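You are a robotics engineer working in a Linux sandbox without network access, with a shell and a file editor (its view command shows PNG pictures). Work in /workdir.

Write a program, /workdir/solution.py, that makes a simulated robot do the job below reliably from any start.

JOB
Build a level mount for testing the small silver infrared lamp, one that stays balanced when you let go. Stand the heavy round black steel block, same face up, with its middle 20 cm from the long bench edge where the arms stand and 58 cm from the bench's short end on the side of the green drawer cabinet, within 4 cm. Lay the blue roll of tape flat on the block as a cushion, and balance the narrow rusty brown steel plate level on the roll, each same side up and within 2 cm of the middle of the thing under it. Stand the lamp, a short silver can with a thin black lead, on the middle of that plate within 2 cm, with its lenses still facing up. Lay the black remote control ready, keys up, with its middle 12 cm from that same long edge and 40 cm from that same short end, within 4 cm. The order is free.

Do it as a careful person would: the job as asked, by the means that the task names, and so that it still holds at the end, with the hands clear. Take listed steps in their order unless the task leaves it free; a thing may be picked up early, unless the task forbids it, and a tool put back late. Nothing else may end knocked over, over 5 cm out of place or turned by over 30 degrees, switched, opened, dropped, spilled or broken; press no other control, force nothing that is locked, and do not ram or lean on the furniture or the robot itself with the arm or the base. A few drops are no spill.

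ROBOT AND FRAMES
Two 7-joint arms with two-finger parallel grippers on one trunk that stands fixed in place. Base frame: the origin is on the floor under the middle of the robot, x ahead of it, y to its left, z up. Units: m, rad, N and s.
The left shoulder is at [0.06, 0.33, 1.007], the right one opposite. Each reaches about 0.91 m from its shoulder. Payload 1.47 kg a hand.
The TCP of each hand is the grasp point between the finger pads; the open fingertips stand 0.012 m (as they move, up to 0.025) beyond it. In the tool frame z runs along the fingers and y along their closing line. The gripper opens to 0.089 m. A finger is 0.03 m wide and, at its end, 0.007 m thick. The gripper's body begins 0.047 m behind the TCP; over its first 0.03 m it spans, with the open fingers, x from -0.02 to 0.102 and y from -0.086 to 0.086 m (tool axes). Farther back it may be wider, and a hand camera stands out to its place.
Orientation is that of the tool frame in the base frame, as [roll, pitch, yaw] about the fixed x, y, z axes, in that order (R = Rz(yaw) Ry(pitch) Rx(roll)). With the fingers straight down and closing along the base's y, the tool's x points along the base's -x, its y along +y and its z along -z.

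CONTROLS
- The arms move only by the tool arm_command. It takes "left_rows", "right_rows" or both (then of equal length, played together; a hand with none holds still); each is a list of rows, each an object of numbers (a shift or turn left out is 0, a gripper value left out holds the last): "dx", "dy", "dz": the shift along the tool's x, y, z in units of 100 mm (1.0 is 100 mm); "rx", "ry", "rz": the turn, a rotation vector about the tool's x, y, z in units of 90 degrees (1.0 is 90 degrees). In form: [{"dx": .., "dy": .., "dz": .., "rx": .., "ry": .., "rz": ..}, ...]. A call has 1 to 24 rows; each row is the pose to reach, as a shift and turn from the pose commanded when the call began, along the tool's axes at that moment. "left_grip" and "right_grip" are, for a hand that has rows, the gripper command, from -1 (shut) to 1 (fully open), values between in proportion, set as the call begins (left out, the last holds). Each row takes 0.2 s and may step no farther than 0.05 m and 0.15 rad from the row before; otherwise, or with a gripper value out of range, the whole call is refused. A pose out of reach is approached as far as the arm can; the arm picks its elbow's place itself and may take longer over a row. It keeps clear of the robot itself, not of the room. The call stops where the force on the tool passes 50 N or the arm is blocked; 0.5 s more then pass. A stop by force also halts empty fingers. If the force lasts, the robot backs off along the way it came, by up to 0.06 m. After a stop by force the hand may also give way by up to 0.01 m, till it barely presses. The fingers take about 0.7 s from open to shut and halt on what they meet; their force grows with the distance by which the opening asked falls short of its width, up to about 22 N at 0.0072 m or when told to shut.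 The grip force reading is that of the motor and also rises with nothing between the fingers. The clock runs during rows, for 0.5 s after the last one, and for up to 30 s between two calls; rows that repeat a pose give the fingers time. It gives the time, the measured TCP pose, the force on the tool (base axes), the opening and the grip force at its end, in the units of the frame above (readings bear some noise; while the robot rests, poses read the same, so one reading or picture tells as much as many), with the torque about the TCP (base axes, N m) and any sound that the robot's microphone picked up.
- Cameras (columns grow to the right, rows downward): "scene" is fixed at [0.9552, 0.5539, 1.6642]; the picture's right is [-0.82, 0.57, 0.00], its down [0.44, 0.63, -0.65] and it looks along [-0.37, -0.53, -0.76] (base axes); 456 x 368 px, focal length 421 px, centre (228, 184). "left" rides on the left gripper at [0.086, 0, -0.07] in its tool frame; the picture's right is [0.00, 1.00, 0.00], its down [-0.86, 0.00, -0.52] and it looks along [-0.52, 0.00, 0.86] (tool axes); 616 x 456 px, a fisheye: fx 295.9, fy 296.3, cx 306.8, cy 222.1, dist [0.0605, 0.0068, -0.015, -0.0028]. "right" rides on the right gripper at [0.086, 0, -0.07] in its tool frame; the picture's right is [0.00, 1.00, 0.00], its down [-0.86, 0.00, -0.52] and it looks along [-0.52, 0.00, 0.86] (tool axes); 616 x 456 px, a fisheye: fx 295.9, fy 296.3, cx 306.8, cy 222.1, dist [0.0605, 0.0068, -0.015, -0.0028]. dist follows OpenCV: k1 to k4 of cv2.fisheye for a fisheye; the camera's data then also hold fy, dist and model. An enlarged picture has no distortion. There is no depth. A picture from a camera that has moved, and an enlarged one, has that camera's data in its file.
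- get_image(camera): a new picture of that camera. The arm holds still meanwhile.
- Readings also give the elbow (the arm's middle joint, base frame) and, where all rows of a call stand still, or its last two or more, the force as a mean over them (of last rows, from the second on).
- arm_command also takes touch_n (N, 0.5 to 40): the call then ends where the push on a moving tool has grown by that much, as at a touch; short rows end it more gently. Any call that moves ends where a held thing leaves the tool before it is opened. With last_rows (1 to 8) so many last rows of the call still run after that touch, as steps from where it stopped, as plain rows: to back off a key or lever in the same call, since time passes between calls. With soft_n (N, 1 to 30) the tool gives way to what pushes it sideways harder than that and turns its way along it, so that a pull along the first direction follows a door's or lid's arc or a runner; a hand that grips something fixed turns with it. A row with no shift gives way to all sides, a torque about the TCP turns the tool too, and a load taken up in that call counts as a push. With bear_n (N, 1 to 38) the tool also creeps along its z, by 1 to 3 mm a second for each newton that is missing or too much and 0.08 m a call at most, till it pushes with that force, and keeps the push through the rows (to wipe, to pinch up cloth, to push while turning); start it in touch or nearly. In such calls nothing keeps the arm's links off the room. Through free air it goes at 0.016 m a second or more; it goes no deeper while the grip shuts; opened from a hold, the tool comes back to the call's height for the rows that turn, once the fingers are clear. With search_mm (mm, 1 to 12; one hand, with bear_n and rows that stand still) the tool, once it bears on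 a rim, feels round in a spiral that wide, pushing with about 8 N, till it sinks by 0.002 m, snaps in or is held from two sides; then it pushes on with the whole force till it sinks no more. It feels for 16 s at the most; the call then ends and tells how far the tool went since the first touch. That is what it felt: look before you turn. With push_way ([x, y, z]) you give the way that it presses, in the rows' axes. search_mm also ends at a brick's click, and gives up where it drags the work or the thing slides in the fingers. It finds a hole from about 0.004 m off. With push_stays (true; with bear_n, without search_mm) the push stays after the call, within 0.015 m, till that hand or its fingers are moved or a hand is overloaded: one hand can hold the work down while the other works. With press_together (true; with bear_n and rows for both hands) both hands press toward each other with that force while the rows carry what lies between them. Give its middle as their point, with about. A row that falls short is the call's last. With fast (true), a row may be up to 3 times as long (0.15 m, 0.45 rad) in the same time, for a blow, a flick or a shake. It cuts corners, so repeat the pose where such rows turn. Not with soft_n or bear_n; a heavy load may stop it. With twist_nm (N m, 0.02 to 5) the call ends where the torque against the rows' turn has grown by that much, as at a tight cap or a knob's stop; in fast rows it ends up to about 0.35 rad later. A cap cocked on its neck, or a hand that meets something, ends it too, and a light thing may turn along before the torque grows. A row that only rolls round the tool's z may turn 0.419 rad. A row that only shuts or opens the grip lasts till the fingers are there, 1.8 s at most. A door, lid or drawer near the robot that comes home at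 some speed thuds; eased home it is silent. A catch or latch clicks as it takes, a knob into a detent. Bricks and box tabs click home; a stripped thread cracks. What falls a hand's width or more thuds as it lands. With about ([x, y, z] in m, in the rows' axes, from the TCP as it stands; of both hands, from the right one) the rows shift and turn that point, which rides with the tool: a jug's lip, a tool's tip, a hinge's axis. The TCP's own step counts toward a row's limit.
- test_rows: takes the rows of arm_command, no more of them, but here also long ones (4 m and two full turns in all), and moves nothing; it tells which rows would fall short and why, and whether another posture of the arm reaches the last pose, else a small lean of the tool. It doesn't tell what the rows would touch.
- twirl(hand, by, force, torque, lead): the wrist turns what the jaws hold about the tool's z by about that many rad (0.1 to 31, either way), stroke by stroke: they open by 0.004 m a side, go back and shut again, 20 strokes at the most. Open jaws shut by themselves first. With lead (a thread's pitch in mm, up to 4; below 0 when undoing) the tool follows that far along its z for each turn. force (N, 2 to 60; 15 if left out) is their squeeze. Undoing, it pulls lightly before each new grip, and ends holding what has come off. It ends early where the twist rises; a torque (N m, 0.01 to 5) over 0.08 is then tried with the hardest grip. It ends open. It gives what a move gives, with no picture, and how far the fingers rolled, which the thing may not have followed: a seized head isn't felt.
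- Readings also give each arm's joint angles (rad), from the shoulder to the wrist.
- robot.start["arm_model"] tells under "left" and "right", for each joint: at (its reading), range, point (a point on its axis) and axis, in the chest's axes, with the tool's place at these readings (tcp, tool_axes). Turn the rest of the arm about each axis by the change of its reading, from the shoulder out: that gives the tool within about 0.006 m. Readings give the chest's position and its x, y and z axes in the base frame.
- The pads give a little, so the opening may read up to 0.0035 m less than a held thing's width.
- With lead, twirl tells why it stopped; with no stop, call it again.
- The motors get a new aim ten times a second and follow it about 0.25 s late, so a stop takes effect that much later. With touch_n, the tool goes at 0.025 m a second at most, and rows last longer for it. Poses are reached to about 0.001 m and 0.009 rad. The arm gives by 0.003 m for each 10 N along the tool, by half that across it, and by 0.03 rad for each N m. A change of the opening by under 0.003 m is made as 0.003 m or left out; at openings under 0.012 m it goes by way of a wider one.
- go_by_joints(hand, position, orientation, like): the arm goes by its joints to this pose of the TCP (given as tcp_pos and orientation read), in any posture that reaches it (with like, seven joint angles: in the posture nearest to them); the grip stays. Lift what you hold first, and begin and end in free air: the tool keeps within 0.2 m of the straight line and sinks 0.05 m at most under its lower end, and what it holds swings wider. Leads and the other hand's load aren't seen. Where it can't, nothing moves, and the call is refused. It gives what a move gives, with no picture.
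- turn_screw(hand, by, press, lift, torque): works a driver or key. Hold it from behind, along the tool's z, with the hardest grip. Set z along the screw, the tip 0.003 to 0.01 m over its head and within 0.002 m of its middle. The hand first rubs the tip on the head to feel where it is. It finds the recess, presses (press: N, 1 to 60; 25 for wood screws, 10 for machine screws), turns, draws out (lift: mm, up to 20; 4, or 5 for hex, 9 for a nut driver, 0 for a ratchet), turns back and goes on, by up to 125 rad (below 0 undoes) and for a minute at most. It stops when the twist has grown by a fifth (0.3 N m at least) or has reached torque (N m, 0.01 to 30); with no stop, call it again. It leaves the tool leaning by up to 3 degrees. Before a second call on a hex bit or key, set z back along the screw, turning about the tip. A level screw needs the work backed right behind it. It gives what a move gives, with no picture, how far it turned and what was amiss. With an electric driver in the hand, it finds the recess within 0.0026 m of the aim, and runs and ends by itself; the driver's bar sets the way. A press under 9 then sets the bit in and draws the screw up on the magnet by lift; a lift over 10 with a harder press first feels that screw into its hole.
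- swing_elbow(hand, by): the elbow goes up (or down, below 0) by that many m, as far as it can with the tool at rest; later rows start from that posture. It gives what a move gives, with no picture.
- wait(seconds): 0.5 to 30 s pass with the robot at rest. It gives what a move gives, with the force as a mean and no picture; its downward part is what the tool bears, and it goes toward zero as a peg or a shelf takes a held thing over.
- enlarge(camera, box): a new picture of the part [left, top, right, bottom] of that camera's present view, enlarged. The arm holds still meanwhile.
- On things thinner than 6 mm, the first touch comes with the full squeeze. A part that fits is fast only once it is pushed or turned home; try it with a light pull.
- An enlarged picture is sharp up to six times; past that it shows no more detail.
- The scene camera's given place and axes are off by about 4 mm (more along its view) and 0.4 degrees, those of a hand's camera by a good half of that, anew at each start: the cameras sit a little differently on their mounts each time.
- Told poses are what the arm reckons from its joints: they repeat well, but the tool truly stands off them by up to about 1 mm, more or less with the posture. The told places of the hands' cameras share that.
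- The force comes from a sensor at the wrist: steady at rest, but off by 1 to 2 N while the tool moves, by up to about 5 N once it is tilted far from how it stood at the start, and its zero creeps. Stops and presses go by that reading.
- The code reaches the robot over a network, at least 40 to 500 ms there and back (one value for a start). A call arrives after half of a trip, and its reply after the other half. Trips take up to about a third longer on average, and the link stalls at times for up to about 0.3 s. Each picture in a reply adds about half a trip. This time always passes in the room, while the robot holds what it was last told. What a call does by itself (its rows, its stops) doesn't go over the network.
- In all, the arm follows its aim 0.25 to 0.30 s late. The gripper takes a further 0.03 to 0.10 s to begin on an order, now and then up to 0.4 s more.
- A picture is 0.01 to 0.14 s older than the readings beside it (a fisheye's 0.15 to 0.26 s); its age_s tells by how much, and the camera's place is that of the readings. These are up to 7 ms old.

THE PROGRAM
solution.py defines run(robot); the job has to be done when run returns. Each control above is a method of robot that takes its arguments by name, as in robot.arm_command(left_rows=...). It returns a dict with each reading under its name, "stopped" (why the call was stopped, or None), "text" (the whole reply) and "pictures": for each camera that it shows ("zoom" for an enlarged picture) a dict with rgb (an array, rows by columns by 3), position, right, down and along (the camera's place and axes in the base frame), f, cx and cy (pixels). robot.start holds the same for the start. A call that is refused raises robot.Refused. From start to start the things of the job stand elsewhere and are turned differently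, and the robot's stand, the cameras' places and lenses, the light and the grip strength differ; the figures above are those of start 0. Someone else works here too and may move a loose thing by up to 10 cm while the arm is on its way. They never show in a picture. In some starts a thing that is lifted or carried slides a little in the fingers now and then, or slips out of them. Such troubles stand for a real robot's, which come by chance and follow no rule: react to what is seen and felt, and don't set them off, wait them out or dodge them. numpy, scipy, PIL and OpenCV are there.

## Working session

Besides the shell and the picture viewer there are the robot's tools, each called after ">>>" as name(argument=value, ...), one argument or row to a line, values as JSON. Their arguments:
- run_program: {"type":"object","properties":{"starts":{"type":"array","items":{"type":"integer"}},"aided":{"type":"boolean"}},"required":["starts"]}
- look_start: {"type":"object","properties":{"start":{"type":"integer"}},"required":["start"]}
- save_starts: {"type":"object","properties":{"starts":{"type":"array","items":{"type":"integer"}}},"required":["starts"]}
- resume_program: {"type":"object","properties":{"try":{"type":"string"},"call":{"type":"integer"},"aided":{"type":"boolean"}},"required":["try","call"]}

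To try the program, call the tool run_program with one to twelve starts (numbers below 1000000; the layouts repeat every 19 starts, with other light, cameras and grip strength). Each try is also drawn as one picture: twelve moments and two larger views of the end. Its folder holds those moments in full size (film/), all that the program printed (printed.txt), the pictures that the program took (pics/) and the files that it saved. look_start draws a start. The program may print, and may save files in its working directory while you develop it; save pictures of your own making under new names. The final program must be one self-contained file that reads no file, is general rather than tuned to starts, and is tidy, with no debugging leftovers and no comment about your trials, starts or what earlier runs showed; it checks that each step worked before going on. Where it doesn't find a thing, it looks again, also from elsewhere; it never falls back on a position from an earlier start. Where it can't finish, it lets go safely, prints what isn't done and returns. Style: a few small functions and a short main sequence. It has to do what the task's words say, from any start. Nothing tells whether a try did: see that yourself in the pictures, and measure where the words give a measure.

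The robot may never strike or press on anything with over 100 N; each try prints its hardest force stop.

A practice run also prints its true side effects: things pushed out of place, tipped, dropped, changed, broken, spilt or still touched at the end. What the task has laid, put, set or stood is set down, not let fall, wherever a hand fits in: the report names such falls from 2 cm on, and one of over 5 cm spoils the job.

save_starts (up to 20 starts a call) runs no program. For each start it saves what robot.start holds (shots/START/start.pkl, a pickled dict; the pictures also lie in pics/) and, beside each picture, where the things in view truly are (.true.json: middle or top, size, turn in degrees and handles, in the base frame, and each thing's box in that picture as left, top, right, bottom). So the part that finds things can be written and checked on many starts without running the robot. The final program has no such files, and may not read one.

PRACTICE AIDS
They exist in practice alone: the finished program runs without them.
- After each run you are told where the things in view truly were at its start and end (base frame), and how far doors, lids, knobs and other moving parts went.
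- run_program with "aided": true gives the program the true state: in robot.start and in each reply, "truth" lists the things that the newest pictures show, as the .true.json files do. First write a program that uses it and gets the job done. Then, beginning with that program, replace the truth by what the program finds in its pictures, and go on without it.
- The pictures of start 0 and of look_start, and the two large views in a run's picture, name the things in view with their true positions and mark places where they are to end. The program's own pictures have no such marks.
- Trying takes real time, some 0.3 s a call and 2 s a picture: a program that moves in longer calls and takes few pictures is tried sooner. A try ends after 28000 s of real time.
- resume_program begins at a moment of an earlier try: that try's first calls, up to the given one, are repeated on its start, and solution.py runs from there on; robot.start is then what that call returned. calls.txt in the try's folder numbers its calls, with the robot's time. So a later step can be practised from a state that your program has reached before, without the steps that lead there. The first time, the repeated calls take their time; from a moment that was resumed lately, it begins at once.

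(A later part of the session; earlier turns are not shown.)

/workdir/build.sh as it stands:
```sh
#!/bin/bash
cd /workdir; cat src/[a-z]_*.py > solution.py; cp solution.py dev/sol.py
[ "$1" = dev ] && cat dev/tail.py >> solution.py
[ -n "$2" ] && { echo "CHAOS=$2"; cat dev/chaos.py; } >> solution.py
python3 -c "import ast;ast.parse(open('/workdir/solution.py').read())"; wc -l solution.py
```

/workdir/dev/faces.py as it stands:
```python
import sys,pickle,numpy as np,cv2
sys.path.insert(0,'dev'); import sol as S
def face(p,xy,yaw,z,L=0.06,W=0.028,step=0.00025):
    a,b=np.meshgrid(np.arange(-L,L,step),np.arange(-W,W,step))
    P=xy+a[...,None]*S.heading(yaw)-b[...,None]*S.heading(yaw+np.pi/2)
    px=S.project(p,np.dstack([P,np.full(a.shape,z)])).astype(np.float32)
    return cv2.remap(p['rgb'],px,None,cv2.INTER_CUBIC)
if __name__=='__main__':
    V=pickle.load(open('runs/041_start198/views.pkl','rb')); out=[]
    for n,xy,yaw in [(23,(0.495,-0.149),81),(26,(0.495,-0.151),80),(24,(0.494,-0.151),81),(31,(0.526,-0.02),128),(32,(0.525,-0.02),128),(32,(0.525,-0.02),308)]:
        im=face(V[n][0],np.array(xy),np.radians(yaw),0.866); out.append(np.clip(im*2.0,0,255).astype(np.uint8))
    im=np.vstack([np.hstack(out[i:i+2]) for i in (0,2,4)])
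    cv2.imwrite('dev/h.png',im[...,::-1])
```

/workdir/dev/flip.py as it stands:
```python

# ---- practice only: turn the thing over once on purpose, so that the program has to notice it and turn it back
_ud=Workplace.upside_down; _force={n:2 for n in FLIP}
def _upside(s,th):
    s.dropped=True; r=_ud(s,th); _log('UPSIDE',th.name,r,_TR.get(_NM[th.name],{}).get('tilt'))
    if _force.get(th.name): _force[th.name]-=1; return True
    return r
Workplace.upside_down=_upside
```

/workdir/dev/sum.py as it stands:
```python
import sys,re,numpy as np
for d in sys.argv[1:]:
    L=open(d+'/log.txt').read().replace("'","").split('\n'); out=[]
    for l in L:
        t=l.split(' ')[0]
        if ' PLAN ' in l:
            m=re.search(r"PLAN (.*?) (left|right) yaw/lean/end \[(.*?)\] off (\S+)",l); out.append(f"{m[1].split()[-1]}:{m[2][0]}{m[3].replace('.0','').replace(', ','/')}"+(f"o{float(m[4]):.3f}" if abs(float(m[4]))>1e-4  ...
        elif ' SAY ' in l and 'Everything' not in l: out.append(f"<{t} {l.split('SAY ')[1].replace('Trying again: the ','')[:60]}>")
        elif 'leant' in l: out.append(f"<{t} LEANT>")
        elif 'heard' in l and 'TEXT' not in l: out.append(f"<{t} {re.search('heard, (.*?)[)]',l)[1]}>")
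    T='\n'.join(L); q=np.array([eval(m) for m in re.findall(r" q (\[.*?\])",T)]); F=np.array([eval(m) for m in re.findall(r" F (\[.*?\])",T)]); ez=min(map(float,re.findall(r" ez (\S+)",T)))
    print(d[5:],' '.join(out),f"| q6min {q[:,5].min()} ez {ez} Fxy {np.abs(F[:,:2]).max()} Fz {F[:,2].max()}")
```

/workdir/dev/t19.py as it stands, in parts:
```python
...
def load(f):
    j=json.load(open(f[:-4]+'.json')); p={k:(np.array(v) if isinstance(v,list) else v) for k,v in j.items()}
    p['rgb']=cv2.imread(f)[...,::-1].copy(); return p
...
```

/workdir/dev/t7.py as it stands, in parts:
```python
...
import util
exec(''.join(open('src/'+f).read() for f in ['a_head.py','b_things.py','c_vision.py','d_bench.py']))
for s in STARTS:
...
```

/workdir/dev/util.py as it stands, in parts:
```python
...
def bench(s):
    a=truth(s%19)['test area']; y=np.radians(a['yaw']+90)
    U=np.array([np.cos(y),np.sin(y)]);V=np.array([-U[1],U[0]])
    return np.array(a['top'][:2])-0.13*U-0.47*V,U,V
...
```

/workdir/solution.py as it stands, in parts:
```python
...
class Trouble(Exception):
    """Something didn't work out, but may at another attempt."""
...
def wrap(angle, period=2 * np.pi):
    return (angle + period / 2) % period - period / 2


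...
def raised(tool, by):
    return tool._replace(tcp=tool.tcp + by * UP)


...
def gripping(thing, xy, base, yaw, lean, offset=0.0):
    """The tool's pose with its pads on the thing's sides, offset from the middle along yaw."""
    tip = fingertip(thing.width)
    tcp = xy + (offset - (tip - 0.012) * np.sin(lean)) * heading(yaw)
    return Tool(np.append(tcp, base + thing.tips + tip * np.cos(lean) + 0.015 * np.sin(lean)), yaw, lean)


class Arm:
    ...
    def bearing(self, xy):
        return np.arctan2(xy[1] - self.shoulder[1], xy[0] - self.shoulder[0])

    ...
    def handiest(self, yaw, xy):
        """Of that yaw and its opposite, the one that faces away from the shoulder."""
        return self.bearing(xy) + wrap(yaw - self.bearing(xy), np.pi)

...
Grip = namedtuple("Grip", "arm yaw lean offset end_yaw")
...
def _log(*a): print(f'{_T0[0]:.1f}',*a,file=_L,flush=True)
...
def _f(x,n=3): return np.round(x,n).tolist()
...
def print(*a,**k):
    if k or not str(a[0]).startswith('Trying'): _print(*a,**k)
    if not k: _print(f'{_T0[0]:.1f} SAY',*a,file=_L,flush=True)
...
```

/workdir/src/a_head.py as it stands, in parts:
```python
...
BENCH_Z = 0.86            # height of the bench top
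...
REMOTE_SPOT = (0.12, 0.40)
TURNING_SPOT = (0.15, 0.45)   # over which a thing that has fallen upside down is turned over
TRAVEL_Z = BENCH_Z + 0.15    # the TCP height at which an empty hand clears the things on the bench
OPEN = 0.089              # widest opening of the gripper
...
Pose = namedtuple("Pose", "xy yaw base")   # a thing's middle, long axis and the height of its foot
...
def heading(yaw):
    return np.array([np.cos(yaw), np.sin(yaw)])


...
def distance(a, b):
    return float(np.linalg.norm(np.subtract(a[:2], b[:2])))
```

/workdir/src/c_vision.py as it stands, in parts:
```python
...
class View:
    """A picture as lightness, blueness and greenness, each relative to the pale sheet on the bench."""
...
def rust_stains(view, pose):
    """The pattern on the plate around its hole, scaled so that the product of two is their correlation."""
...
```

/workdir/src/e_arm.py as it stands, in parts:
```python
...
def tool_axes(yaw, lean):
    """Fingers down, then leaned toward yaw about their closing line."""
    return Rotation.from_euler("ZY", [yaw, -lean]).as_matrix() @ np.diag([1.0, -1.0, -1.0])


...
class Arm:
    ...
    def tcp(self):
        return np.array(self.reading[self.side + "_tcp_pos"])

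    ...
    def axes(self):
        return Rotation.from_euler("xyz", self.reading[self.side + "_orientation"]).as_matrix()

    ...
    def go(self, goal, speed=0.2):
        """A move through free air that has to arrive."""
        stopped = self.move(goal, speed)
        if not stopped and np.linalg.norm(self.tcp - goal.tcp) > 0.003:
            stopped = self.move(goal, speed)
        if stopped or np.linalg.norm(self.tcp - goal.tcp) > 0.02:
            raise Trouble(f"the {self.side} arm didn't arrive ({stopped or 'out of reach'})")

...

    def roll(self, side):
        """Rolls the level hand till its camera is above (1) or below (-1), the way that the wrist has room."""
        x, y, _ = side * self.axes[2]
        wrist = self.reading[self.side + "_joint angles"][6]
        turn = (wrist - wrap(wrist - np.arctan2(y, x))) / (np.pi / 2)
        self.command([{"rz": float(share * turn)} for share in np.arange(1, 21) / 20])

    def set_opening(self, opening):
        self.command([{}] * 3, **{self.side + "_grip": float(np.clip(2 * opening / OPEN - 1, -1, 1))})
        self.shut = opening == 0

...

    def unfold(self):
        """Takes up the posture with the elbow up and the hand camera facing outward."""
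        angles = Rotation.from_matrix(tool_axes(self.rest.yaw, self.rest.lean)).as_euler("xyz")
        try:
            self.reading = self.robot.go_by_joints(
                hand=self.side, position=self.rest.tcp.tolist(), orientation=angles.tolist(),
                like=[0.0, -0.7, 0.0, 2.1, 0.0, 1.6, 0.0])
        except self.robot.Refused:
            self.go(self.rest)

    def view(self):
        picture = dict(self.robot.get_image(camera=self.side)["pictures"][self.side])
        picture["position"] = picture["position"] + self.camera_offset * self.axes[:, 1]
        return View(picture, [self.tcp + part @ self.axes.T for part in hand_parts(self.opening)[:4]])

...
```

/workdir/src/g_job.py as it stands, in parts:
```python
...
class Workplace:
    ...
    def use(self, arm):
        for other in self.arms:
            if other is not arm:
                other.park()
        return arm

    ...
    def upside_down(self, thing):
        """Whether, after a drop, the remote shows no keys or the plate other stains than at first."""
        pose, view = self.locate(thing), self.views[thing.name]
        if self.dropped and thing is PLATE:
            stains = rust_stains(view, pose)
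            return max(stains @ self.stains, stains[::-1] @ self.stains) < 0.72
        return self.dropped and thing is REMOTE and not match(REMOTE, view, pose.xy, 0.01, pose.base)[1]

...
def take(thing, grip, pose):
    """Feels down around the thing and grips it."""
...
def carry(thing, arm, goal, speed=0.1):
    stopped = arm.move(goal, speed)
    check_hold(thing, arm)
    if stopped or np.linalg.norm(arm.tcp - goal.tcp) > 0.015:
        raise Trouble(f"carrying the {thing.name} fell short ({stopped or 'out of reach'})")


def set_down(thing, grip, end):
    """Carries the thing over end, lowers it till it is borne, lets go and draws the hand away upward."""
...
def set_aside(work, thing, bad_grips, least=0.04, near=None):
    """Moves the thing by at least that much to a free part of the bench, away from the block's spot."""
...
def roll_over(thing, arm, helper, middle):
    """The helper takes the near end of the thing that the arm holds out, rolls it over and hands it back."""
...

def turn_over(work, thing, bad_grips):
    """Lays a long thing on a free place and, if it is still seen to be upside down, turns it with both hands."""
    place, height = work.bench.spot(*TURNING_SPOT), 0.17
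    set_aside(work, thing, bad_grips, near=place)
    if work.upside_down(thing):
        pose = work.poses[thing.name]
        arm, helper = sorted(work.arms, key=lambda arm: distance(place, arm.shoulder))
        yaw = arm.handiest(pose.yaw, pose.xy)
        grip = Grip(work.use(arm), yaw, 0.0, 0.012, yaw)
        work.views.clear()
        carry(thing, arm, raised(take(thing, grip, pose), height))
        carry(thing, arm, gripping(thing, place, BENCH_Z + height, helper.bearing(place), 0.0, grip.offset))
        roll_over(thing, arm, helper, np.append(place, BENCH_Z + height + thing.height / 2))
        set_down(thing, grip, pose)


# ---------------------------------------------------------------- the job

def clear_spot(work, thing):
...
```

View /workdir/runs/042_start9/film.png

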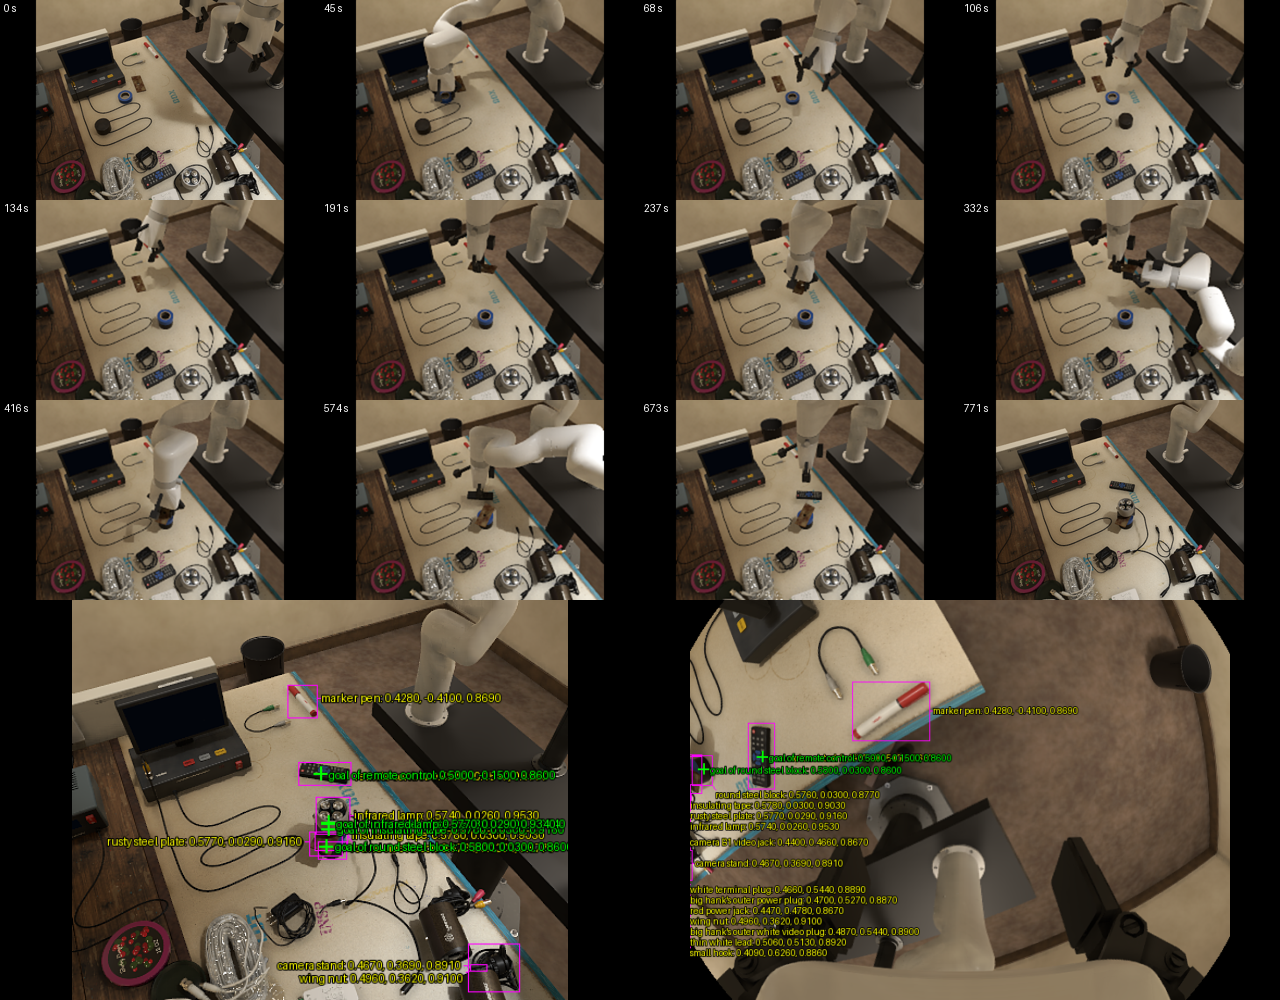

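```bash
cd /workdir && python3 - <<'E'
def sub(f,a,b):
    s=open('src/'+f).read(); assert s.count(a)==1,(f,a,s.count(a)); open('src/'+f,'w').write(s.replace(a,b))
e='e_arm.py'
s=open('src/'+e).read()
a=s.index('    def roll(self, side):'); b=s.index('    def set_opening')
s=s[:a]+s[b:]
a=s.index('    def unfold(self):'); b=s.index('    def view(self):')
s=s[:a]+'''    def by_joints(self, tcp, axes, like):
        angles = Rotation.from_matrix(axes).as_euler("xyz")
        try:
            self.reading = self.robot.go_by_joints(
                hand=self.side, position=tcp.tolist(), orientation=angles.tolist(), like=like)
        except self.robot.Refused as refusal:
            raise Trouble(f"a move was refused ({refusal})") from refusal

    def unfold(self):
        """Takes up the posture with the elbow up and the hand camera facing outward."""
        try:
            self.by_joints(self.rest.tcp, tool_axes(self.rest.yaw, self.rest.lean), [0, -0.7, 0, 2.1, 0, 1.6, 0])
        except Trouble:
            self.go(self.rest)

    def roll(self, side):
        """Rolls the level hand, by its last joint, till its camera is above (1) or below (-1)."""
        turn = np.arctan2(side * self.axes[2, 1], side * self.axes[2, 0])
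        *joints, last = self.reading[self.side + "_joint angles"]
        self.by_joints(self.tcp, self.axes @ Rotation.from_euler("z", turn).as_matrix(), [*joints, wrap(last - turn)])

'''+s[b:]
s=s.replace("[*joints, wrap(last - turn)])","[*joints, wrap(last - turn)])")
open('src/'+e,'w').write(s)
E
cat >> dev/flip.py <<'E'
_bj=Arm.by_joints
def _by(s,tcp,axes,like):
    _bj(s,tcp,axes,like); r=s.reading; k=s.side; _T0[0]=r['time']
    _log('  JOINTS',k[0],_f(s.tcp,4),'F',r[k+'_wrist_force'],'w',r[k+'_grip_width'],'q',_f(r[k+'_joint angles'],2),'ez',round(r[k+'_elbow'][2],2),r['stopped'] or '')
Arm.by_joints=_by
E
./build.sh dev; { echo "FLIP=['steel plate']"; cat dev/flip.py; } >> solution.py; awk 'length>120' src/*.py
python3 - <<'E'
import json,glob
for i in range(19):
    for f in glob.glob(f'/workdir/shots/{i}/pics/*.true.json'):
        t=json.load(open(f)); t=t if isinstance(t,list) else t.get('things',t)
        a=[x for x in t if x['name']=='test area']
        if a: print(i,{k:v for k,v in a[0].items() if k in('centre','top','turn_deg','yaw','turn')}); break
E
```

```text
1105 solution.py
0 {'top': [0.56, 0.02, 0.86], 'yaw': -90.0}
1 {'top': [0.375, -0.417, 0.86], 'yaw': -135.0}
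2 {'top': [0.304, -0.417, 0.86], 'yaw': -135.0}
3 {'top': [0.51, 0.02, 0.86], 'yaw': -90.0}
4 {'top': [0.56, -0.13, 0.86], 'yaw': -90.0}
6 {'top': [0.51, -0.08, 0.86], 'yaw': -90.0}
7 {'top': [0.61, -0.03, 0.86], 'yaw': -90.0}
8 {'top': [0.51, -0.08, 0.86], 'yaw': -90.0}
9 {'top': [0.51, -0.08, 0.86], 'yaw': -90.0}
10 {'top': [0.56, -0.03, 0.86], 'yaw': -90.0}
11 {'top': [0.56, -0.13, 0.86], 'yaw': -90.0}
12 {'top': [0.51, -0.08, 0.86], 'yaw': -90.0}
13 {'top': [0.51, -0.08, 0.86], 'yaw': -90.0}
14 {'top': [0.56, -0.08, 0.86], 'yaw': -90.0}
15 {'top': [0.452, 0.34, 0.86], 'yaw': -45.0}
16 {'top': [0.51, -0.08, 0.86], 'yaw': -90.0}
17 {'top': [0.56, -0.08, 0.86], 'yaw': -90.0}
18 {'top': [0.56, -0.08, 0.86], 'yaw': -90.0}
```

```bash
cd /workdir && python3 - <<'E'
def sub(f,a,b):
    s=open('src/'+f).read(); assert s.count(a)==1,(f,a,s.count(a)); open('src/'+f,'w').write(s.replace(a,b))
sub('a_head.py',"TURNING_SPOT = (0.15, 0.45)   # over which a thing that has fallen upside down is turned over\n","")
s=open('src/g_job.py').read()
a=s.index('def turn_over('); b=s.index('# ---------------------------------------------------------------- the job')
s=s[:a]+'''def turn_over(work, thing, bad_grips):
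    """Lays a long thing on a free place and, if it is still seen to be upside down, turns it with both hands."""
    spot, height = work.bench.spot(*REMOTE_SPOT), 0.17
    set_aside(work, thing, bad_grips, near=spot)
    if work.upside_down(thing):
        pose = work.poses[thing.name]
        arm, helper = sorted(work.arms, key=lambda arm: distance(spot, arm.shoulder))
        yaw, facing = arm.handiest(pose.yaw, pose.xy), helper.bearing(spot)
        place = helper.shoulder[:2] + max(distance(spot, helper.shoulder), 0.7) * heading(facing)
        grip = Grip(work.use(arm), yaw, 0.0, 0.012, yaw)
        work.views.clear()
        carry(thing, arm, raised(take(thing, grip, pose), height))
        carry(thing, arm, gripping(thing, place, BENCH_Z + height, facing, 0.0, grip.offset))
        roll_over(thing, arm, helper, np.append(place, BENCH_Z + height + thing.height / 2))
        set_down(thing, grip, pose)


'''+s[b:]
open('src/g_job.py','w').write(s)
E
./build.sh dev; { echo "FLIP=['steel plate']"; cat dev/flip.py; } >> solution.py; awk 'length>120' src/*.py
```

```text
1105 solution.py
```

>>> run_program(
  starts=[3,2,15],
  aided=true,
)

```text
start 3: the program ran to its end; ended at 1458 s after 903 calls; force stops 0; side effects: rusty plate tipped; picture: runs/043_start3/film.png
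truly, at the start (base frame, m): round steel block middle [0.802, 0.105, 0.877], turned 106.0 degrees; test area top [0.51, 0.02, 0.86], turned -90.0 degrees; insulating tape middle [0.637, -0.007, 0.873], turned -17.0 degrees; rusty steel plate middle [0.458, -0.016, 0.863], turned -90.0 degrees; infrared lamp middle [0.618, 0.377, 0.895], turned -90.0 degrees; remote control middle [0.697, 0.312, 0.866], turned -90.0 degrees; extension jack middle [0.436, 0.244, 0.866], turned 173.0 degrees; camera stand middle [0.448, 0.344, 0.893], turned to -0.0 degrees (shut 0.0, open 70.0); pink power jack middle [0.386, 0.351, 0.866], turned -169.0 degrees; extension plug middle [0.481, 0.215, 0.865], turned -14.0 degrees; camera B2 video jack middle [0.387, 0.366, 0.867], turned -180.0 degrees; black power lead middle [0.414, 0.356, 0.869]; black video lead middle [0.414, 0.362, 0.868]; wing nut middle [0.475, 0.34, 0.873], turned to -0.0 degrees (shut 0.0, open 90.0); coupler's grey jack middle [0.513, -0.25, 0.867], turned 90.0 degrees; black extension lead middle [0.497, 0.288, 0.863]
truly, at the end (base frame, m): round steel block middle [0.577, 0.131, 0.877], turned 106.0 degrees; test area top [0.51, 0.02, 0.86], turned -90.0 degrees; insulating tape middle [0.577, 0.13, 0.903], turned -14.0 degrees; rusty steel plate middle [0.459, -0.129, 0.863], turned 135.0 degrees; infrared lamp middle [0.618, 0.377, 0.895], turned -90.0 degrees; remote control middle [0.497, -0.047, 0.866], turned -120.0 degrees; wing nut middle [0.496, 0.462, 0.91], turned to 0.0 degrees (shut 0.0, open 90.0); camera stand middle [0.466, 0.469, 0.891], turned to 4.6 degrees (shut 0.0, open 70.0); camera B2 video jack middle [0.387, 0.366, 0.867], turned -180.0 degrees; camera stand middle [0.448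, 0.344, 0.893], turned to -0.0 degrees (shut 0.0, open 70.0); pink power jack middle [0.386, 0.351, 0.866], turned -169.0 degrees; bullet camera middle [0.489, 0.385, 0.892], turned -104.0 degrees; black power lead middle [0.414, 0.356, 0.869]; camera B1 video jack middle [0.44, 0.566, 0.867], turned 67.0 degrees; bullet camera middle [0.513, 0.504, 0.892], turned -113.0 degrees; red power jack middle [0.447, 0.578, 0.867], turned 143.0 degrees
truly, parts that move: camera stand turns from 0 (shut) to 70 (open) degrees: -0 at the start, -0 to 4.6 on the way, 4.6 at the end; wing nut turns from 0 (shut) to 90 (open) degrees: -0 at the start, -0 to -0 on the way, 0 at the end; camera stand turns from 0 (shut) to 70 (open) degrees: 4.6 at the start, 4.6 to 4.6 on the way, 4.6 at the end; camera stand turns from 0 (shut) to 70 (open) degrees: -0 at the start, -0 to -0 on the way, -0 at the end; recorder switch turns from -12 (shut) to 12 (open) degrees: -12 at the start, -12 to -12 on the way, -12 at the end; erase button slides from 0 (shut) to 2 (open) mm: -0 at the start, -0 to -0 on the way, -0 at the end; snapshot button slides from 0 (shut) to 2 (open) mm: -0 at the start, -0 to -0 on the way, -0 at the end; wing nut turns from 0 (shut) to 90 (open) degrees: -0 at the start, -0 to -0 on the way, -0 at the end
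Giving up a step: the steel plate couldn't be brought to its place
Not in place: steel plate, infrared lamp
tilts [0, 0, 180, 0, 0]

start 2: the program ran to its end; ended at 362 s after 231 calls; force stops 0; side effects: none; picture: runs/043_start2/film.png
truly, at the start (base frame, m): round steel block middle [0.465, -0.49, 0.877], turned 63.0 degrees; test area top [0.304, -0.417, 0.86], turned -135.0 degrees; insulating tape middle [0.526, -0.649, 0.872], turned 68.0 degrees; rusty steel plate middle [0.246, -0.447, 0.863], turned -135.0 degrees; infrared lamp middle [0.633, -0.241, 0.895], turned -135.0 degrees; remote control middle [0.643, -0.343, 0.866], turned -135.0 degrees; pink power jack middle [0.451, -0.095, 0.866], turned 146.0 degrees; camera B2 video jack middle [0.461, -0.086, 0.867], turned 135.0 degrees; camera stand middle [0.489, -0.144, 0.893], turned to -0.0 degrees (shut 0.0, open 70.0); black power lead middle [0.474, -0.111, 0.869]; black video lead middle [0.478, -0.108, 0.868]; extension jack middle [0.41, -0.207, 0.866], turned 128.0 degrees; wing nut middle [0.505, -0.166, 0.873], turned to -0.0 degrees (shut 0.0, open 90.0); bullet camera middle [0.547, -0.145, 0.892], turned -149.0 degrees; camera stand middle [0.591, -0.069, 0.891], turned to 4.6 degrees (shut 0.0, open 70.0); wing nut middle [0.607, -0.095, 0.91], turned to 0.0 degrees (shut 0.0, open 90.0)
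truly, at the end (base frame, m): round steel block middle [0.431, -0.389, 0.877], turned 63.0 degrees; test area top [0.304, -0.417, 0.86], turned -135.0 degrees; insulating tape middle [0.431, -0.39, 0.903], turned 84.0 degrees; rusty steel plate middle [0.43, -0.389, 0.916], turned 168.0 degrees; infrared lamp middle [0.432, -0.388, 0.953], turned -136.0 degrees; remote control middle [0.248, -0.46, 0.866], turned -134.0 degrees; lamp bracket middle [0.432, -0.388, 0.928], turned to 0.5 degrees (shut 0.0, open 80.0); recorder switch middle [0.298, -0.642, 0.887], turned to -12.0 degrees (shut -12.0, open 12.0); erase button middle [0.296, -0.684, 0.911], slid to -0.0 (shut 0.0, open 0.002); snapshot button middle [0.321, -0.71, 0.911], slid to -0.0 (shut 0.0, open 0.002); black video test lead middle [0.476, -0.607, 0.874]; record button middle [0.346, -0.735, 0.911], slid to -0.0 (shut 0.0, open 0.002); test recorder middle [0.311, -0.757, 0.962], turned 135.0 degrees; extension plug middle [0.422, -0.259, 0.865], turned -59.0 degrees; black power lead middle [0.513, -0.28, 0.891]; coupler's grey jack middle [0.115, -0.61, 0.867], turned 45.0 degrees
truly, parts that move: camera stand turns from 0 (shut) to 70 (open) degrees: -0 at the start, -0 to -0 on the way, -0 at the end; wing nut turns from 0 (shut) to 90 (open) degrees: -0 at the start, -0 to -0 on the way, -0 at the end; camera stand turns from 0 (shut) to 70 (open) degrees: 4.6 at the start, 4.6 to 4.6 on the way, 4.6 at the end; wing nut turns from 0 (shut) to 90 (open) degrees: 0 at the start, 0 to 0 on the way, 0 at the end; recorder switch turns from -12 (shut) to 12 (open) degrees: -12 at the start, -12 to -12 on the way, -12 at the end; erase button slides from 0 (shut) to 2 (open) mm: -0 at the start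, -0 to -0 on the way, -0 at the end; snapshot button slides from 0 (shut) to 2 (open) mm: -0 at the start, -0 to -0 on the way, -0 at the end; record button slides from 0 (shut) to 2 (open) mm: -0 at the start, -0 to -0 on the way, -0 at the end
Everything is in place.
tilts [0, 0, 0, 1, 0]

start 15: the program ran to its end; ended at 289 s after 190 calls; force stops 0; side effects: none; picture: runs/043_start15/film.png
truly, at the start (base frame, m): round steel block middle [0.618, 0.526, 0.877], turned 103.0 degrees; test area top [0.452, 0.34, 0.86], turned -45.0 degrees; insulating tape middle [0.687, 0.474, 0.872], turned 23.0 degrees; rusty steel plate middle [0.387, 0.285, 0.863], turned -45.0 degrees; infrared lamp middle [0.276, 0.668, 0.895], turned -45.0 degrees; remote control middle [0.378, 0.679, 0.866], turned -45.0 degrees; extension plug middle [0.294, 0.457, 0.865], turned 31.0 degrees; extension jack middle [0.242, 0.445, 0.866], turned -142.0 degrees; camera stand middle [0.179, 0.525, 0.893], turned to -0.0 degrees (shut 0.0, open 70.0); black extension lead middle [0.254, 0.52, 0.863]; marker pen middle [0.628, 0.048, 0.869], turned -42.0 degrees; bullet camera middle [0.18, 0.583, 0.892], turned -59.0 degrees; black power lead middle [0.146, 0.509, 0.869]; black video lead middle [0.143, 0.513, 0.868]; pink power jack middle [0.131, 0.486, 0.866], turned -124.0 degrees; black power lead middle [0.385, 0.598, 0.88]
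truly, at the end (base frame, m): round steel block middle [0.423, 0.465, 0.877], turned 103.0 degrees; test area top [0.452, 0.34, 0.86], turned -45.0 degrees; insulating tape middle [0.421, 0.468, 0.903], turned 25.0 degrees; rusty steel plate middle [0.421, 0.471, 0.916], turned 18.0 degrees; infrared lamp middle [0.418, 0.47, 0.953], turned -44.0 degrees; remote control middle [0.494, 0.282, 0.866], turned -80.0 degrees; lamp bracket middle [0.418, 0.47, 0.928], turned to 0.8 degrees (shut 0.0, open 80.0); black power lead middle [0.313, 0.549, 0.89]; extension plug middle [0.294, 0.457, 0.865], turned 31.0 degrees; camera stand middle [0.179, 0.525, 0.893], turned to -0.0 degrees (shut 0.0, open 70.0); extension jack middle [0.242, 0.445, 0.866], turned -142.0 degrees; black extension lead middle [0.254, 0.52, 0.863]; wing nut middle [0.201, 0.54, 0.873], turned to -0.0 degrees (shut 0.0, open 90.0); small black plug middle [0.376, 0.583, 0.865], turned -117.0 degrees; bullet camera middle [0.18, 0.583, 0.892], turned -59.0 degrees; plug-in adapter middle [0.439, 0.625, 0.879], turned -45.0 degrees
truly, parts that move: camera stand turns from 0 (shut) to 70 (open) degrees: -0 at the start, -0 to -0 on the way, -0 at the end; log key slides from 0 (shut) to 1 (open) mm: -0 at the start, -0 to -0 on the way, -0 at the end; zoom key slides from 0 (shut) to 1 (open) mm: -0 at the start, -0 to -0 on the way, -0 at the end; info key slides from 0 (shut) to 1 (open) mm: -0 at the start, -0 to -0 on the way, -0 at the end; erase button slides from 0 (shut) to 2 (open) mm: -0 at the start, -0 to -0 on the way, -0 at the end; recorder switch turns from -12 (shut) to 12 (open) degrees: -12 at the start, -12 to -12 on the way, -12 at the end; snapshot button slides from 0 (shut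) to 2 (open) mm: -0 at the start, -0 to -0 on the way, -0 at the end; camera stand turns from 0 (shut) to 70 (open) degrees: -0 at the start, -0 to -0 on the way, -0 at the end
Everything is in place.
tilts [0, 0, 0, 1, 0]
```

```bash
cd /workdir && python3 dev/sum.py runs/043* | cut -c1-900; for s in 3 2 15; do grep "UPSIDE steel plate" runs/043_start$s/log.txt | head -8| tr '\n' ';'; echo; grep "JOINTS\|SAY" runs/043_start$s/log.txt | head -9 | cut -c1-330; done
```

```text
043_start15 tape:l-0/0/-0 block:l30/0/30 tape:l30/0/30 plate:l-55/0/-20o0.036 <136.3 steel plate is no longer where it was> plate:l-53/0/-20 plate:l-20/0/10 control:l45/0/10o-0.024 lamp:l16/0/16 | q6min 0.5 ez 1.2 Fxy 2.7 Fz 3.2
043_start2 tape:r-50/0/-50 block:r-20/0/-20 tape:r-30/0/-20 plate:r36/0/-30 <174.4 left arm didnt arrive (out of reach)> plate:r-77/0/-20 <216.9 steel plate slipped out of the fingers> plate:r-82/0/-20 control:r-44/0/-44o-0.024 lamp:r16/0/16 <320.6 fingers didnt close on the sides of the infrared lamp> lamp:r-74/0/-74 | q6min -1.0 ez 1.06 Fxy 1.7 Fz 2.6
043_start3 tape:r20/5/20 tape:r30/0/30 block:l-20/30/-20 tape:l-40/0/-30 plate:r80/0/40 <264.3 Trying again: a move was refused (it found no way there; not> plate:l-47/0/-30 plate:l-31/0/-31 <332.9 steel plate slipped out of the fingers> plate:l-8/0/-30 <426.8 Trying again: a move was refused (it found no way there; not> plate:l-41/0/-41 <456.7 steel plate slipped out of the fingers> plate:l-51/0/-51 <571.4 Trying again: a move was refused (it found no way there; not> plate:l-40/0/-40 <674.8 Trying again: a move was refused (it found no way there; not> plate:l-38/0/-39 <777.9 Trying again: a move was refused (it found no way there; not> plate:l-43/0/-43 <847.1 steel plate slipped out of the fingers> plate:l-43/0/-44 <956.7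 Trying again: a move was refused (it found no way there; not> plate:l-42/0/-42 <1064.2 Trying again: a move was refused (it found no way there; not> plate:l-40/0/-40 <
174.4 UPSIDE steel plate False 0;214.4 UPSIDE steel plate False 0;272.6 UPSIDE steel plate False 0;315.5 UPSIDE steel plate True 0;340.5 UPSIDE steel plate True 180;372.9 UPSIDE steel plate True 180;432.3 UPSIDE steel plate True 180;469.0 UPSIDE steel plate True 180;
3.6   JOINTS l [0.3229, 0.4743, 1.1768] F [0.1, -0.1, 0.1] w 0.0889 q [-0.21, -0.71, -0.16, 2.08, -0.13, 1.56, 0.14] ez 1.26 
7.3   JOINTS r [0.3231, -0.4739, 1.1769] F [0.2, 0.3, -0.1] w 0.0889 q [-0.2, -0.7, -0.16, 2.08, -0.14, 1.57, 0.15] ez 1.26 
247.6   JOINTS l [0.507, -0.0554, 1.0327] F [-0.1, 0.0, 0.2] w 0.0429 q [0.1, 0.49, 0.7, 2.42, 0.02, -1.25, -0.32] ez 1.25 
263.5   JOINTS l [0.3235, 0.4741, 1.1777] F [-0.1, 0.1, 0.3] w 0.0631 q [-0.21, -0.71, -0.16, 2.08, -0.13, 1.56, 0.14] ez 1.26 
264.3 SAY Trying again: a move was refused (it found no way there; nothing moved)
332.9 SAY Trying again: the steel plate slipped out of the fingers
409.5   JOINTS l [0.5057, -0.0566, 1.0322] F [0.2, -0.3, 0.1] w 0.0429 q [-0.11, 0.62, 0.97, 2.42, 0.04, -1.25, -0.51] ez 1.23 
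426.0   JOINTS l [0.3229, 0.4742, 1.1776] F [0.1, -0.1, 0.2] w 0.0631 q [-0.21, -0.71, -0.16, 2.08, -0.14, 1.56, 0.15] ez 1.26 
426.8 SAY Trying again: a move was refused (it found no way there; nothing moved)
117.1 UPSIDE steel plate False 0;148.9 UPSIDE steel plate False 0;200.6 UPSIDE steel plate False 0;223.4 UPSIDE steel plate False 0;256.2 UPSIDE steel plate False 0;308.2 UPSIDE steel plate False 0;328.3 UPSIDE steel plate False 0;
3.5   JOINTS l [0.3235, 0.4741, 1.1766] F [0.2, 0.5, -0.1] w 0.0887 q [-0.23, -0.7, -0.15, 2.08, -0.13, 1.56, 0.14] ez 1.26 
6.9   JOINTS r [0.3231, -0.4735, 1.1771] F [0.0, 0.1, 0.0] w 0.0887 q [-0.22, -0.7, -0.15, 2.08, -0.13, 1.57, 0.14] ez 1.26 
174.4 SAY Trying again: the left arm didn't arrive (out of reach)
194.5   JOINTS l [0.3233, 0.4734, 1.1771] F [0.0, 0.2, -0.2] w 0.066 q [-0.11, -0.72, -0.21, 2.08, -0.18, 1.57, 0.2] ez 1.26 
216.9 SAY Trying again: the steel plate slipped out of the fingers
320.6 SAY Trying again: the fingers didn't close on the sides of the infrared lamp
362.2 SAY Everything is in place.
124.2 UPSIDE steel plate False 0;143.4 UPSIDE steel plate False 0;175.4 UPSIDE steel plate False 0;175.4 UPSIDE steel plate False 0;208.2 UPSIDE steel plate False 0;255.9 UPSIDE steel plate False 0;
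3.4   JOINTS l [0.3236, 0.4742, 1.177] F [-0.1, -0.1, -0.2] w 0.0887 q [-0.2, -0.7, -0.16, 2.08, -0.14, 1.56, 0.15] ez 1.26 
6.9   JOINTS r [0.3228, -0.4737, 1.177] F [0.1, -0.1, -0.1] w 0.0887 q [-0.22, -0.71, -0.15, 2.08, -0.13, 1.56, 0.15] ez 1.26 
136.3 SAY Trying again: the steel plate is no longer where it was
288.6 SAY Everything is in place.
```

```bash
cd /workdir && awk '$1>160 && $1<196' runs/043_start2/log.txt | cut -c1-170; echo; awk '$1>243 && $1<341' runs/043_start3/log.txt | grep -v TEXT | sed 's/ q \[.*\] ez [0-9.]*//' | cut -c1-140 | grep -v "base 0.913"
```

```text
160.3    r 3 {'right_grip': -0.20224719101123578} [0.2572, -0.4903, 0.8841] F [0.4, -0.6, 1.6] w 0.0428 q [-0.2, -0.8, -0.5, 2.9, -0.4, 1.0, 0.1] ez 1.25  
161.5    r 3 {'right_grip': -1.0} [0.2573, -0.4903, 0.8841] F [0.2, -0.5, 1.8] w 0.0428 q [-0.2, -0.8, -0.5, 2.9, -0.4, 1.0, 0.1] ez 1.25  
164.6    r 9  [0.2571, -0.4896, 1.0524] F [-0.1, -0.4, -2.0] w 0.0428 q [-0.2, -0.8, -0.3, 2.4, -0.2, 1.5, 0.1] ez 1.24  
167.0    r 9  [0.2501, -0.4726, 1.0534] F [0.0, -0.4, -1.5] w 0.0428 q [-0.4, -0.9, -0.1, 2.5, -0.1, 1.5, 0.8] ez 1.24  
168.6    l 3 {'left_grip': 0.4943820224719102} [0.3237, 0.4738, 1.1768] F [0.1, 0.0, -0.3] w 0.066 q [-0.2, -0.7, -0.1, 2.1, -0.1, 1.6, 0.1] ez 1.26  
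173.6    l 22  [0.2259, -0.3191, 1.0383] F [1.0, 1.7, -1.9] w 0.066 q [-1.0, -0.7, 2.2, 2.1, -0.0, -1.0, 0.6] ez 1.2  
174.4    l 1  [0.2259, -0.3191, 1.039] F [0.9, 1.7, -1.4] w 0.066 q [-1.0, -0.7, 2.2, 2.1, -0.0, -1.0, 0.6] ez 1.2  
174.4 SAY Trying again: the left arm didn't arrive (out of reach)
175.6    r 3 {'right_grip': -1.0} [0.2499, -0.4726, 1.0531] F [0.2, -0.2, -1.8] w 0.0428 q [-0.4, -0.9, -0.1, 2.5, -0.1, 1.5, 0.8] ez 1.24  
181.0    r 24 {'touch_n': 3} [0.2497, -0.4722, 0.9587] F [-0.2, 0.1, -1.3] w 0.0428 q [-0.4, -0.9, -0.2, 2.7, -0.2, 1.3, 0.9] ez 1.23  
185.7    r 24 {'touch_n': 3} [0.2498, -0.4726, 0.8843] F [0.3, -0.2, -1.8] w 0.0428 q [-0.4, -0.8, -0.2, 2.9, -0.2, 1.0, 0.9] ez 1.25 stopped in row 21 (right hand): the 
185.7 TEXT ["right joints allow a turn about the tool's z of: [0.0, -4.887]", "stopped in row 21 (right hand): the force on the tool changed by as much as was asked; the 
187.1    r 3 {'right_grip': 0.4112359550561797} [0.2498, -0.4727, 0.8844] F [0.0, -0.1, -0.4] w 0.0632 q [-0.4, -0.8, -0.2, 2.9, -0.2, 1.0, 0.9] ez 1.25  
192.2    l 19  [0.5102, 0.3295, 1.2075] F [0.8, 0.7, -0.7] w 0.066 q [0.1, -0.5, -0.1, 2.1, -0.1, 1.0, 0.0] ez 1.29  
194.5   JOINTS l [0.3233, 0.4734, 1.1771] F [0.0, 0.2, -0.2] w 0.066 q [-0.11, -0.72, -0.21, 2.08, -0.18, 1.57, 0.2] ez 1.26 
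195.2    l 1  [0.3229, 0.4746, 1.177] F [0.1, -0.1, 0.0] w 0.066 q [-0.1, -0.7, -0.2, 2.1, -0.2, 1.6, 0.2] ez 1.26  

243.9    r 3 {'right_grip': 0.4943820224719102} [0.5976, -0.1366, 1.0539] F [-0.2, 0.2, -0.1] w 0.0661  
245.0    r 2  [0.5984, -0.1361, 1.1023] F [-0.5, -0.1, 0.1] w 0.0661  
246.7    l 5  [0.5068, -0.0553, 1.0331] F [0.1, -0.1, 0.3] w 0.0429  
247.6   JOINTS l [0.507, -0.0554, 1.0327] F [-0.1, 0.0, 0.2] w 0.0429 
248.8    l 3 {'left_grip': -1.0} [0.507, -0.0554, 1.0328] F [0.1, -0.2, 0.3] w 0.0429  
254.2    l 24 {'touch_n': 3} [0.5072, -0.0551, 0.9386] F [0.0, 0.3, 0.3] w 0.0429  
256.4    l 20 {'touch_n': 3} [0.5068, -0.056, 0.9149] F [0.4, -0.4, 0.3] w 0.0429 stopped in row 8 (left hand): the force on the tool change
257.8    l 3 {'left_grip': 0.41348314606741576} [0.5068, -0.0551, 0.9154] F [-0.2, 0.3, 0.6] w 0.0631  
259.2    l 4  [0.5067, -0.055, 1.0091] F [0.1, 0.0, 0.1] w 0.0631  
262.0    l 11  [0.51, 0.3303, 1.207] F [0.0, -0.2, -0.5] w 0.0631  
263.5   JOINTS l [0.3235, 0.4741, 1.1777] F [-0.1, 0.1, 0.3] w 0.0631 
264.3    l 1  [0.323, 0.4732, 1.177] F [0.0, 0.2, 0.2] w 0.0631  
264.3 SAY Trying again: a move was refused (it found no way there; nothing moved)
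265.7    r 3 {'right_grip': 1.0} [0.5984, -0.1362, 1.1022] F [-0.2, -0.2, 0.2] w 0.0889  
268.7    r 12  [0.4599, -0.0741, 1.0101] F [-0.8, -0.1, 0.1] w 0.0889  
269.6    r 1  [0.459, -0.0736, 1.0003] F [-0.4, -0.4, 0.3] w 0.0889  
269.6 match 33 steel plate r 0.16 base 0.86 score 0.81 ([0.531, -0.074], 132) ('err', [2.0, 0.0], 'z', 0.86, 'tilt', 0)
270.8    r 1  [0.4588, -0.0729, 1.0092] F [-0.5, -0.2, 0.1] w 0.0889  
271.8    r 2  [0.493, -0.095, 1.0106] F [-0.5, -0.2, 0.1] w 0.0889  
272.6    r 1  [0.4923, -0.0948, 0.9991] F [-0.7, -0.3, 0.3] w 0.0889  
272.6 match 34 steel plate r 0.16 base 0.86 score 0.82 ([0.532, -0.074], 132) ('err', [3.0, -0.0], 'z', 0.86, 'tilt', 0)
272.6 UPSIDE steel plate False 0
273.8    r 1  [0.4928, -0.0954, 1.0098] F [-0.7, 0.0, 0.2] w 0.0889  
276.8    r 12  [0.3202, -0.4729, 1.1769] F [-0.1, 0.0, -0.4] w 0.0889  
277.6    r 1  [0.3236, -0.4732, 1.177] F [-0.1, 0.2, -0.1] w 0.0889  
279.3    l 3 {'left_grip': 1.0} [0.3232, 0.4734, 1.1767] F [0.0, 0.0, 0.2] w 0.0889  
282.9    l 11  [0.5385, 0.1475, 1.0449] F [-0.1, -0.2, 0.1] w 0.0889  
282.9 match 35 roll of tape r 0.16 base 0.86 score 0.31 ([0.581, 0.135], 0) ('err', [3.0, 2.0], 'z', 0.894, 'tilt', 0)
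282.9 match 35 roll of tape r 0.16 base 0.894 score 0.83 ([0.578, 0.133], 0) ('err', [0.0, -0.0], 'z', 0.894, 'tilt', 0)
282.9 UPSIDE roll of tape False 0
282.9 PLAN steel plate left yaw/lean/end [-47.0, 0.0, -30.0] off 0.0 lift 0.928 end [0.578, 0.133] cpu 1.3
286.6    l 3 {'left_grip': 0.4943820224719102} [0.5383, 0.1469, 1.0449] F [0.1, -0.1, 0.2] w 0.0661  
288.5    l 6  [0.5321, -0.0744, 1.0092] F [-0.3, -0.3, -0.1] w 0.0661  
289.6    l 2  [0.5326, -0.0742, 0.94] F [-0.5, -0.1, 1.0] w 0.0661  
289.6 match 36 steel plate r 0.04 base 0.86 score 0.81 ([0.529, -0.076], 132) ('err', [0.0, -2.0], 'z', 0.86, 'tilt', 0)
292.1    l 8 {'touch_n': 6} [0.5307, -0.0756, 0.9039] F [-0.4, -0.1, 0.3] w 0.0661  
293.9    l 6 {'touch_n': 6} [0.5308, -0.0758, 0.8834] F [-0.1, -0.2, 0.2] w 0.0661  
293.9 match 37 steel plate r 0.04 base 0.86 score 0.81 ([0.529, -0.075], 132) ('err', [-0.0, -1.0], 'z', 0.86, 'tilt', 0)
295.8    l 3 {'left_grip': -0.20224719101123578} [0.531, -0.0757, 0.8843] F [-0.4, -0.2, 2.5] w 0.0429  
297.0    l 3 {'left_grip': -1.0} [0.531, -0.0757, 0.8843] F [-0.2, -0.5, 2.8] w 0.0429  
298.8    l 6  [0.5312, -0.0746, 0.95] F [-0.1, -0.2, -1.7] w 0.0429  
301.0    l 8  [0.4995, 0.0699, 0.9506] F [-0.1, -0.2, -1.3] w 0.0429  
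301.0 match 38 roll of tape r 0.03 base 0.894 score 0.81 ([0.579, 0.135], 0) ('err', [1.0, 2.0], 'z', 0.894, 'tilt', 0)
303.2    l 7  [0.5792, 0.1342, 0.9506] F [-0.3, -0.3, -1.3] w 0.0429  
304.1    l 1 {'touch_n': 4} [0.5797, 0.134, 0.9507] F [0.0, -0.1, -1.3] w 0.0429  
306.9    l 19 {'touch_n': 3} [0.58, 0.1343, 0.9398] F [-0.4, 0.1, 0.9] w 0.0429 stopped in row 11 (left hand): the force on the tool changed
308.4    l 6 {'touch_n': 4} [0.579, 0.1346, 0.9398] F [-0.3, -0.2, 0.5] w 0.0429 stopped in row 4 (left hand): the force on the tool changed
309.8    l 3 {'left_grip': 0.4943820224719102} [0.5791, 0.1346, 0.9398] F [-0.3, -0.1, 0.2] w 0.0665  
311.2    l 4  [0.5796, 0.1347, 0.9805] F [-0.4, -0.2, -0.1] w 0.0665  
312.3    l 2  [0.5792, 0.1348, 1.0106] F [-0.5, -0.4, 0.0] w 0.0665  
313.9    l 3 {'left_grip': 1.0} [0.5792, 0.1347, 1.0103] F [-0.1, -0.1, 0.3] w 0.0889  
315.5    l 5  [0.5396, 0.1495, 1.0511] F [0.2, -0.2, 0.1] w 0.0889  
315.5 match 39 steel plate r 0.16 base 0.86 score 0.47 ([0.585, 0.126], 149) ('err', [8.0, -10.0], 'z', 0.913, 'tilt', 0)
315.5 UPSIDE steel plate True 0
317.3    l 3  [0.5427, 0.0696, 1.1166] F [0.5, -0.2, 0.3] w 0.0889  
317.3 PLAN steel plate left yaw/lean/end [-31.0, 0.0, -31.0] off 0.0 lift 0.928 end [0.498, -0.049] cpu 1.3
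320.4    l 3 {'left_grip': 0.4943820224719102} [0.5425, 0.0694, 1.1167] F [0.2, -0.3, 0.4] w 0.0661  
322.2    l 5  [0.5776, 0.1348, 1.0098] F [0.2, -0.3, 0.3] w 0.0661  
323.0    l 1  [0.5766, 0.1346, 0.9927] F [-0.1, -0.2, 0.3] w 0.0661  
325.5    l 8 {'touch_n': 6} [0.5771, 0.1342, 0.9572] F [0.0, -0.3, 0.5] w 0.0661  
327.4    l 6 {'touch_n': 6} [0.5772, 0.1347, 0.9358] F [-0.1, -0.1, 0.5] w 0.0661  
329.3    l 3 {'left_grip': -0.20224719101123578} [0.5768, 0.1347, 0.9372] F [0.0, -0.1, 2.8] w 0.0429  
330.5    l 3 {'left_grip': -1.0} [0.5768, 0.1347, 0.9372] F [0.0, -0.1, 2.7] w 0.0429  
331.5    l 2  [0.5777, 0.1348, 0.9497] F [0.1, -0.3, -1.1] w 0.0429  
332.9    l 6  [0.5518, 0.074, 0.95] F [-0.1, -0.3, 0.5] w 0.0 stopped in row 4 (left hand): the held thing left the tool; the commanded pose
332.9 SAY Trying again: the steel plate slipped out of the fingers
334.2    l 3 {'left_grip': -1.0} [0.5517, 0.0742, 0.95] F [-0.1, -0.3, 0.5] w 0.0  
335.4    l 3  [0.5511, 0.0738, 1.0101] F [-0.1, 0.0, 0.1] w 0.0  
337.4    l 3 {'left_grip': 1.0} [0.5518, 0.0746, 1.0104] F [-0.1, -0.1, 0.3] w 0.0889  
339.1    l 5  [0.5139, 0.0934, 1.0507] F [0.0, 0.0, 0.2] w 0.0889  
339.1 match 43 steel plate r 0.16 base 0.86 score 0.84 ([0.546, 0.018], 172) ('err', [2.0, -1.0], 'z', 0.86, 'tilt', 180)
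340.5    l 2  [0.5122, 0.04, 1.0512] F [0.2, 0.0, 0.1] w 0.0889  
340.5 match 44 steel plate r 0.16 base 0.86 score 0.83 ([0.546, 0.018], 172) ('err', [2.0, -1.0], 'z', 0.86, 'tilt', 180)
340.5 UPSIDE steel plate True 180
```

```bash
cd /workdir && cat > dev/t20.py <<'E'
import sys,pickle,re,numpy as np,cv2
sys.path.insert(0,'dev'); import sol as S
from faces import face
for d in sys.argv[1:]:
    log=open(d+'/log.txt').read(); V=pickle.load(open(d+'/views.pkl','rb')); ms={}
    for m in re.finditer(r"match (\d+) steel plate r 0.16 base (\S+) score (\S+) \(\[(.*?)\], (-?\d+)\)(.*)",log):
        n=int(m[1]); t=re.search(r"'tilt', (\d+)",m[6])
        if float(m[3])>0.55 and (n not in ms or float(m[3])>ms[n][0]): ms[n]=(float(m[3]),float(m[2]),np.array(eval(m[4])),np.radians(int(m[5])),int(t[1]) if t else -1)
    ref=None; out=[]; txt=[]
    for n,(sc,base,xy,yaw,tilt) in list(ms.items())[:9]:
        f=S.rust_stains(S.View(V[n][0],V[n][1]),S.Pose(xy,yaw,base)); ref=f if ref is None else ref
        txt.append((n,base,tilt,round(float(max(f@ref,f[::-1]@ref)),2)))
        out.append(np.clip(1.8*face(V[n][0],xy,yaw,base+0.006,0.06,0.028,0.0003),0,255).astype(np.uint8))
    print(d,txt)
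while len(out)%3: out.append(out[0]*0)
cv2.imwrite('dev/h.png',np.vstack([np.hstack(out[i:i+3]) for i in range(0,len(out),3)])[...,::-1])
E
python3 dev/t20.py runs/042_start9 runs/043_start2 runs/043_start15 runs/043_start3; grep "match 39 " runs/043_start3/log.txt
```

```text
runs/042_start9 [(23, 0.86, 0, 1.0), (27, 0.86, 0, 0.99), (30, 0.86, 180, 0.55), (34, 0.86, 180, 0.53), (37, 0.86, 0, 0.98), (40, 0.86, 0, 0.98), (41, 0.86, 0, 0.97), (46, 0.913, 0, 0.98), (67, 0.913, 0, 0.9)]
runs/043_start2 [(23, 0.86, 0, 1.0), (27, 0.86, 0, 0.97), (30, 0.86, 0, 0.99), (34, 0.86, 0, 0.99), (39, 0.913, 0, 0.99), (46, 0.913, 0, 0.98), (50, 0.913, 0, 0.98)]
runs/043_start15 [(23, 0.86, 0, 1.0), (27, 0.86, 0, 0.36), (28, 0.86, 0, 0.99), (32, 0.86, 0, 0.98), (37, 0.913, 0, 0.99), (44, 0.913, 0, 0.99)]
runs/043_start3 [(26, 0.86, 0, 1.0), (30, 0.86, 0, 0.97), (33, 0.86, 0, 0.96), (34, 0.86, 0, 0.96), (39, 0.913, 0, 0.72), (43, 0.86, 180, 0.57), (44, 0.86, 180, 0.63), (48, 0.86, 180, 0.55), (51, 0.86, 180, 0.56)]
315.5 match 39 steel plate r 0.16 base 0.86 score 0.47 ([0.585, 0.126], 149) ('err', [8.0, -10.0], 'z', 0.913, 'tilt', 0)
315.5 match 39 steel plate r 0.16 base 0.913 score 0.79 ([0.577, 0.135], 149) ('err', [0.0, -1.0], 'z', 0.913, 'tilt', 0)
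```

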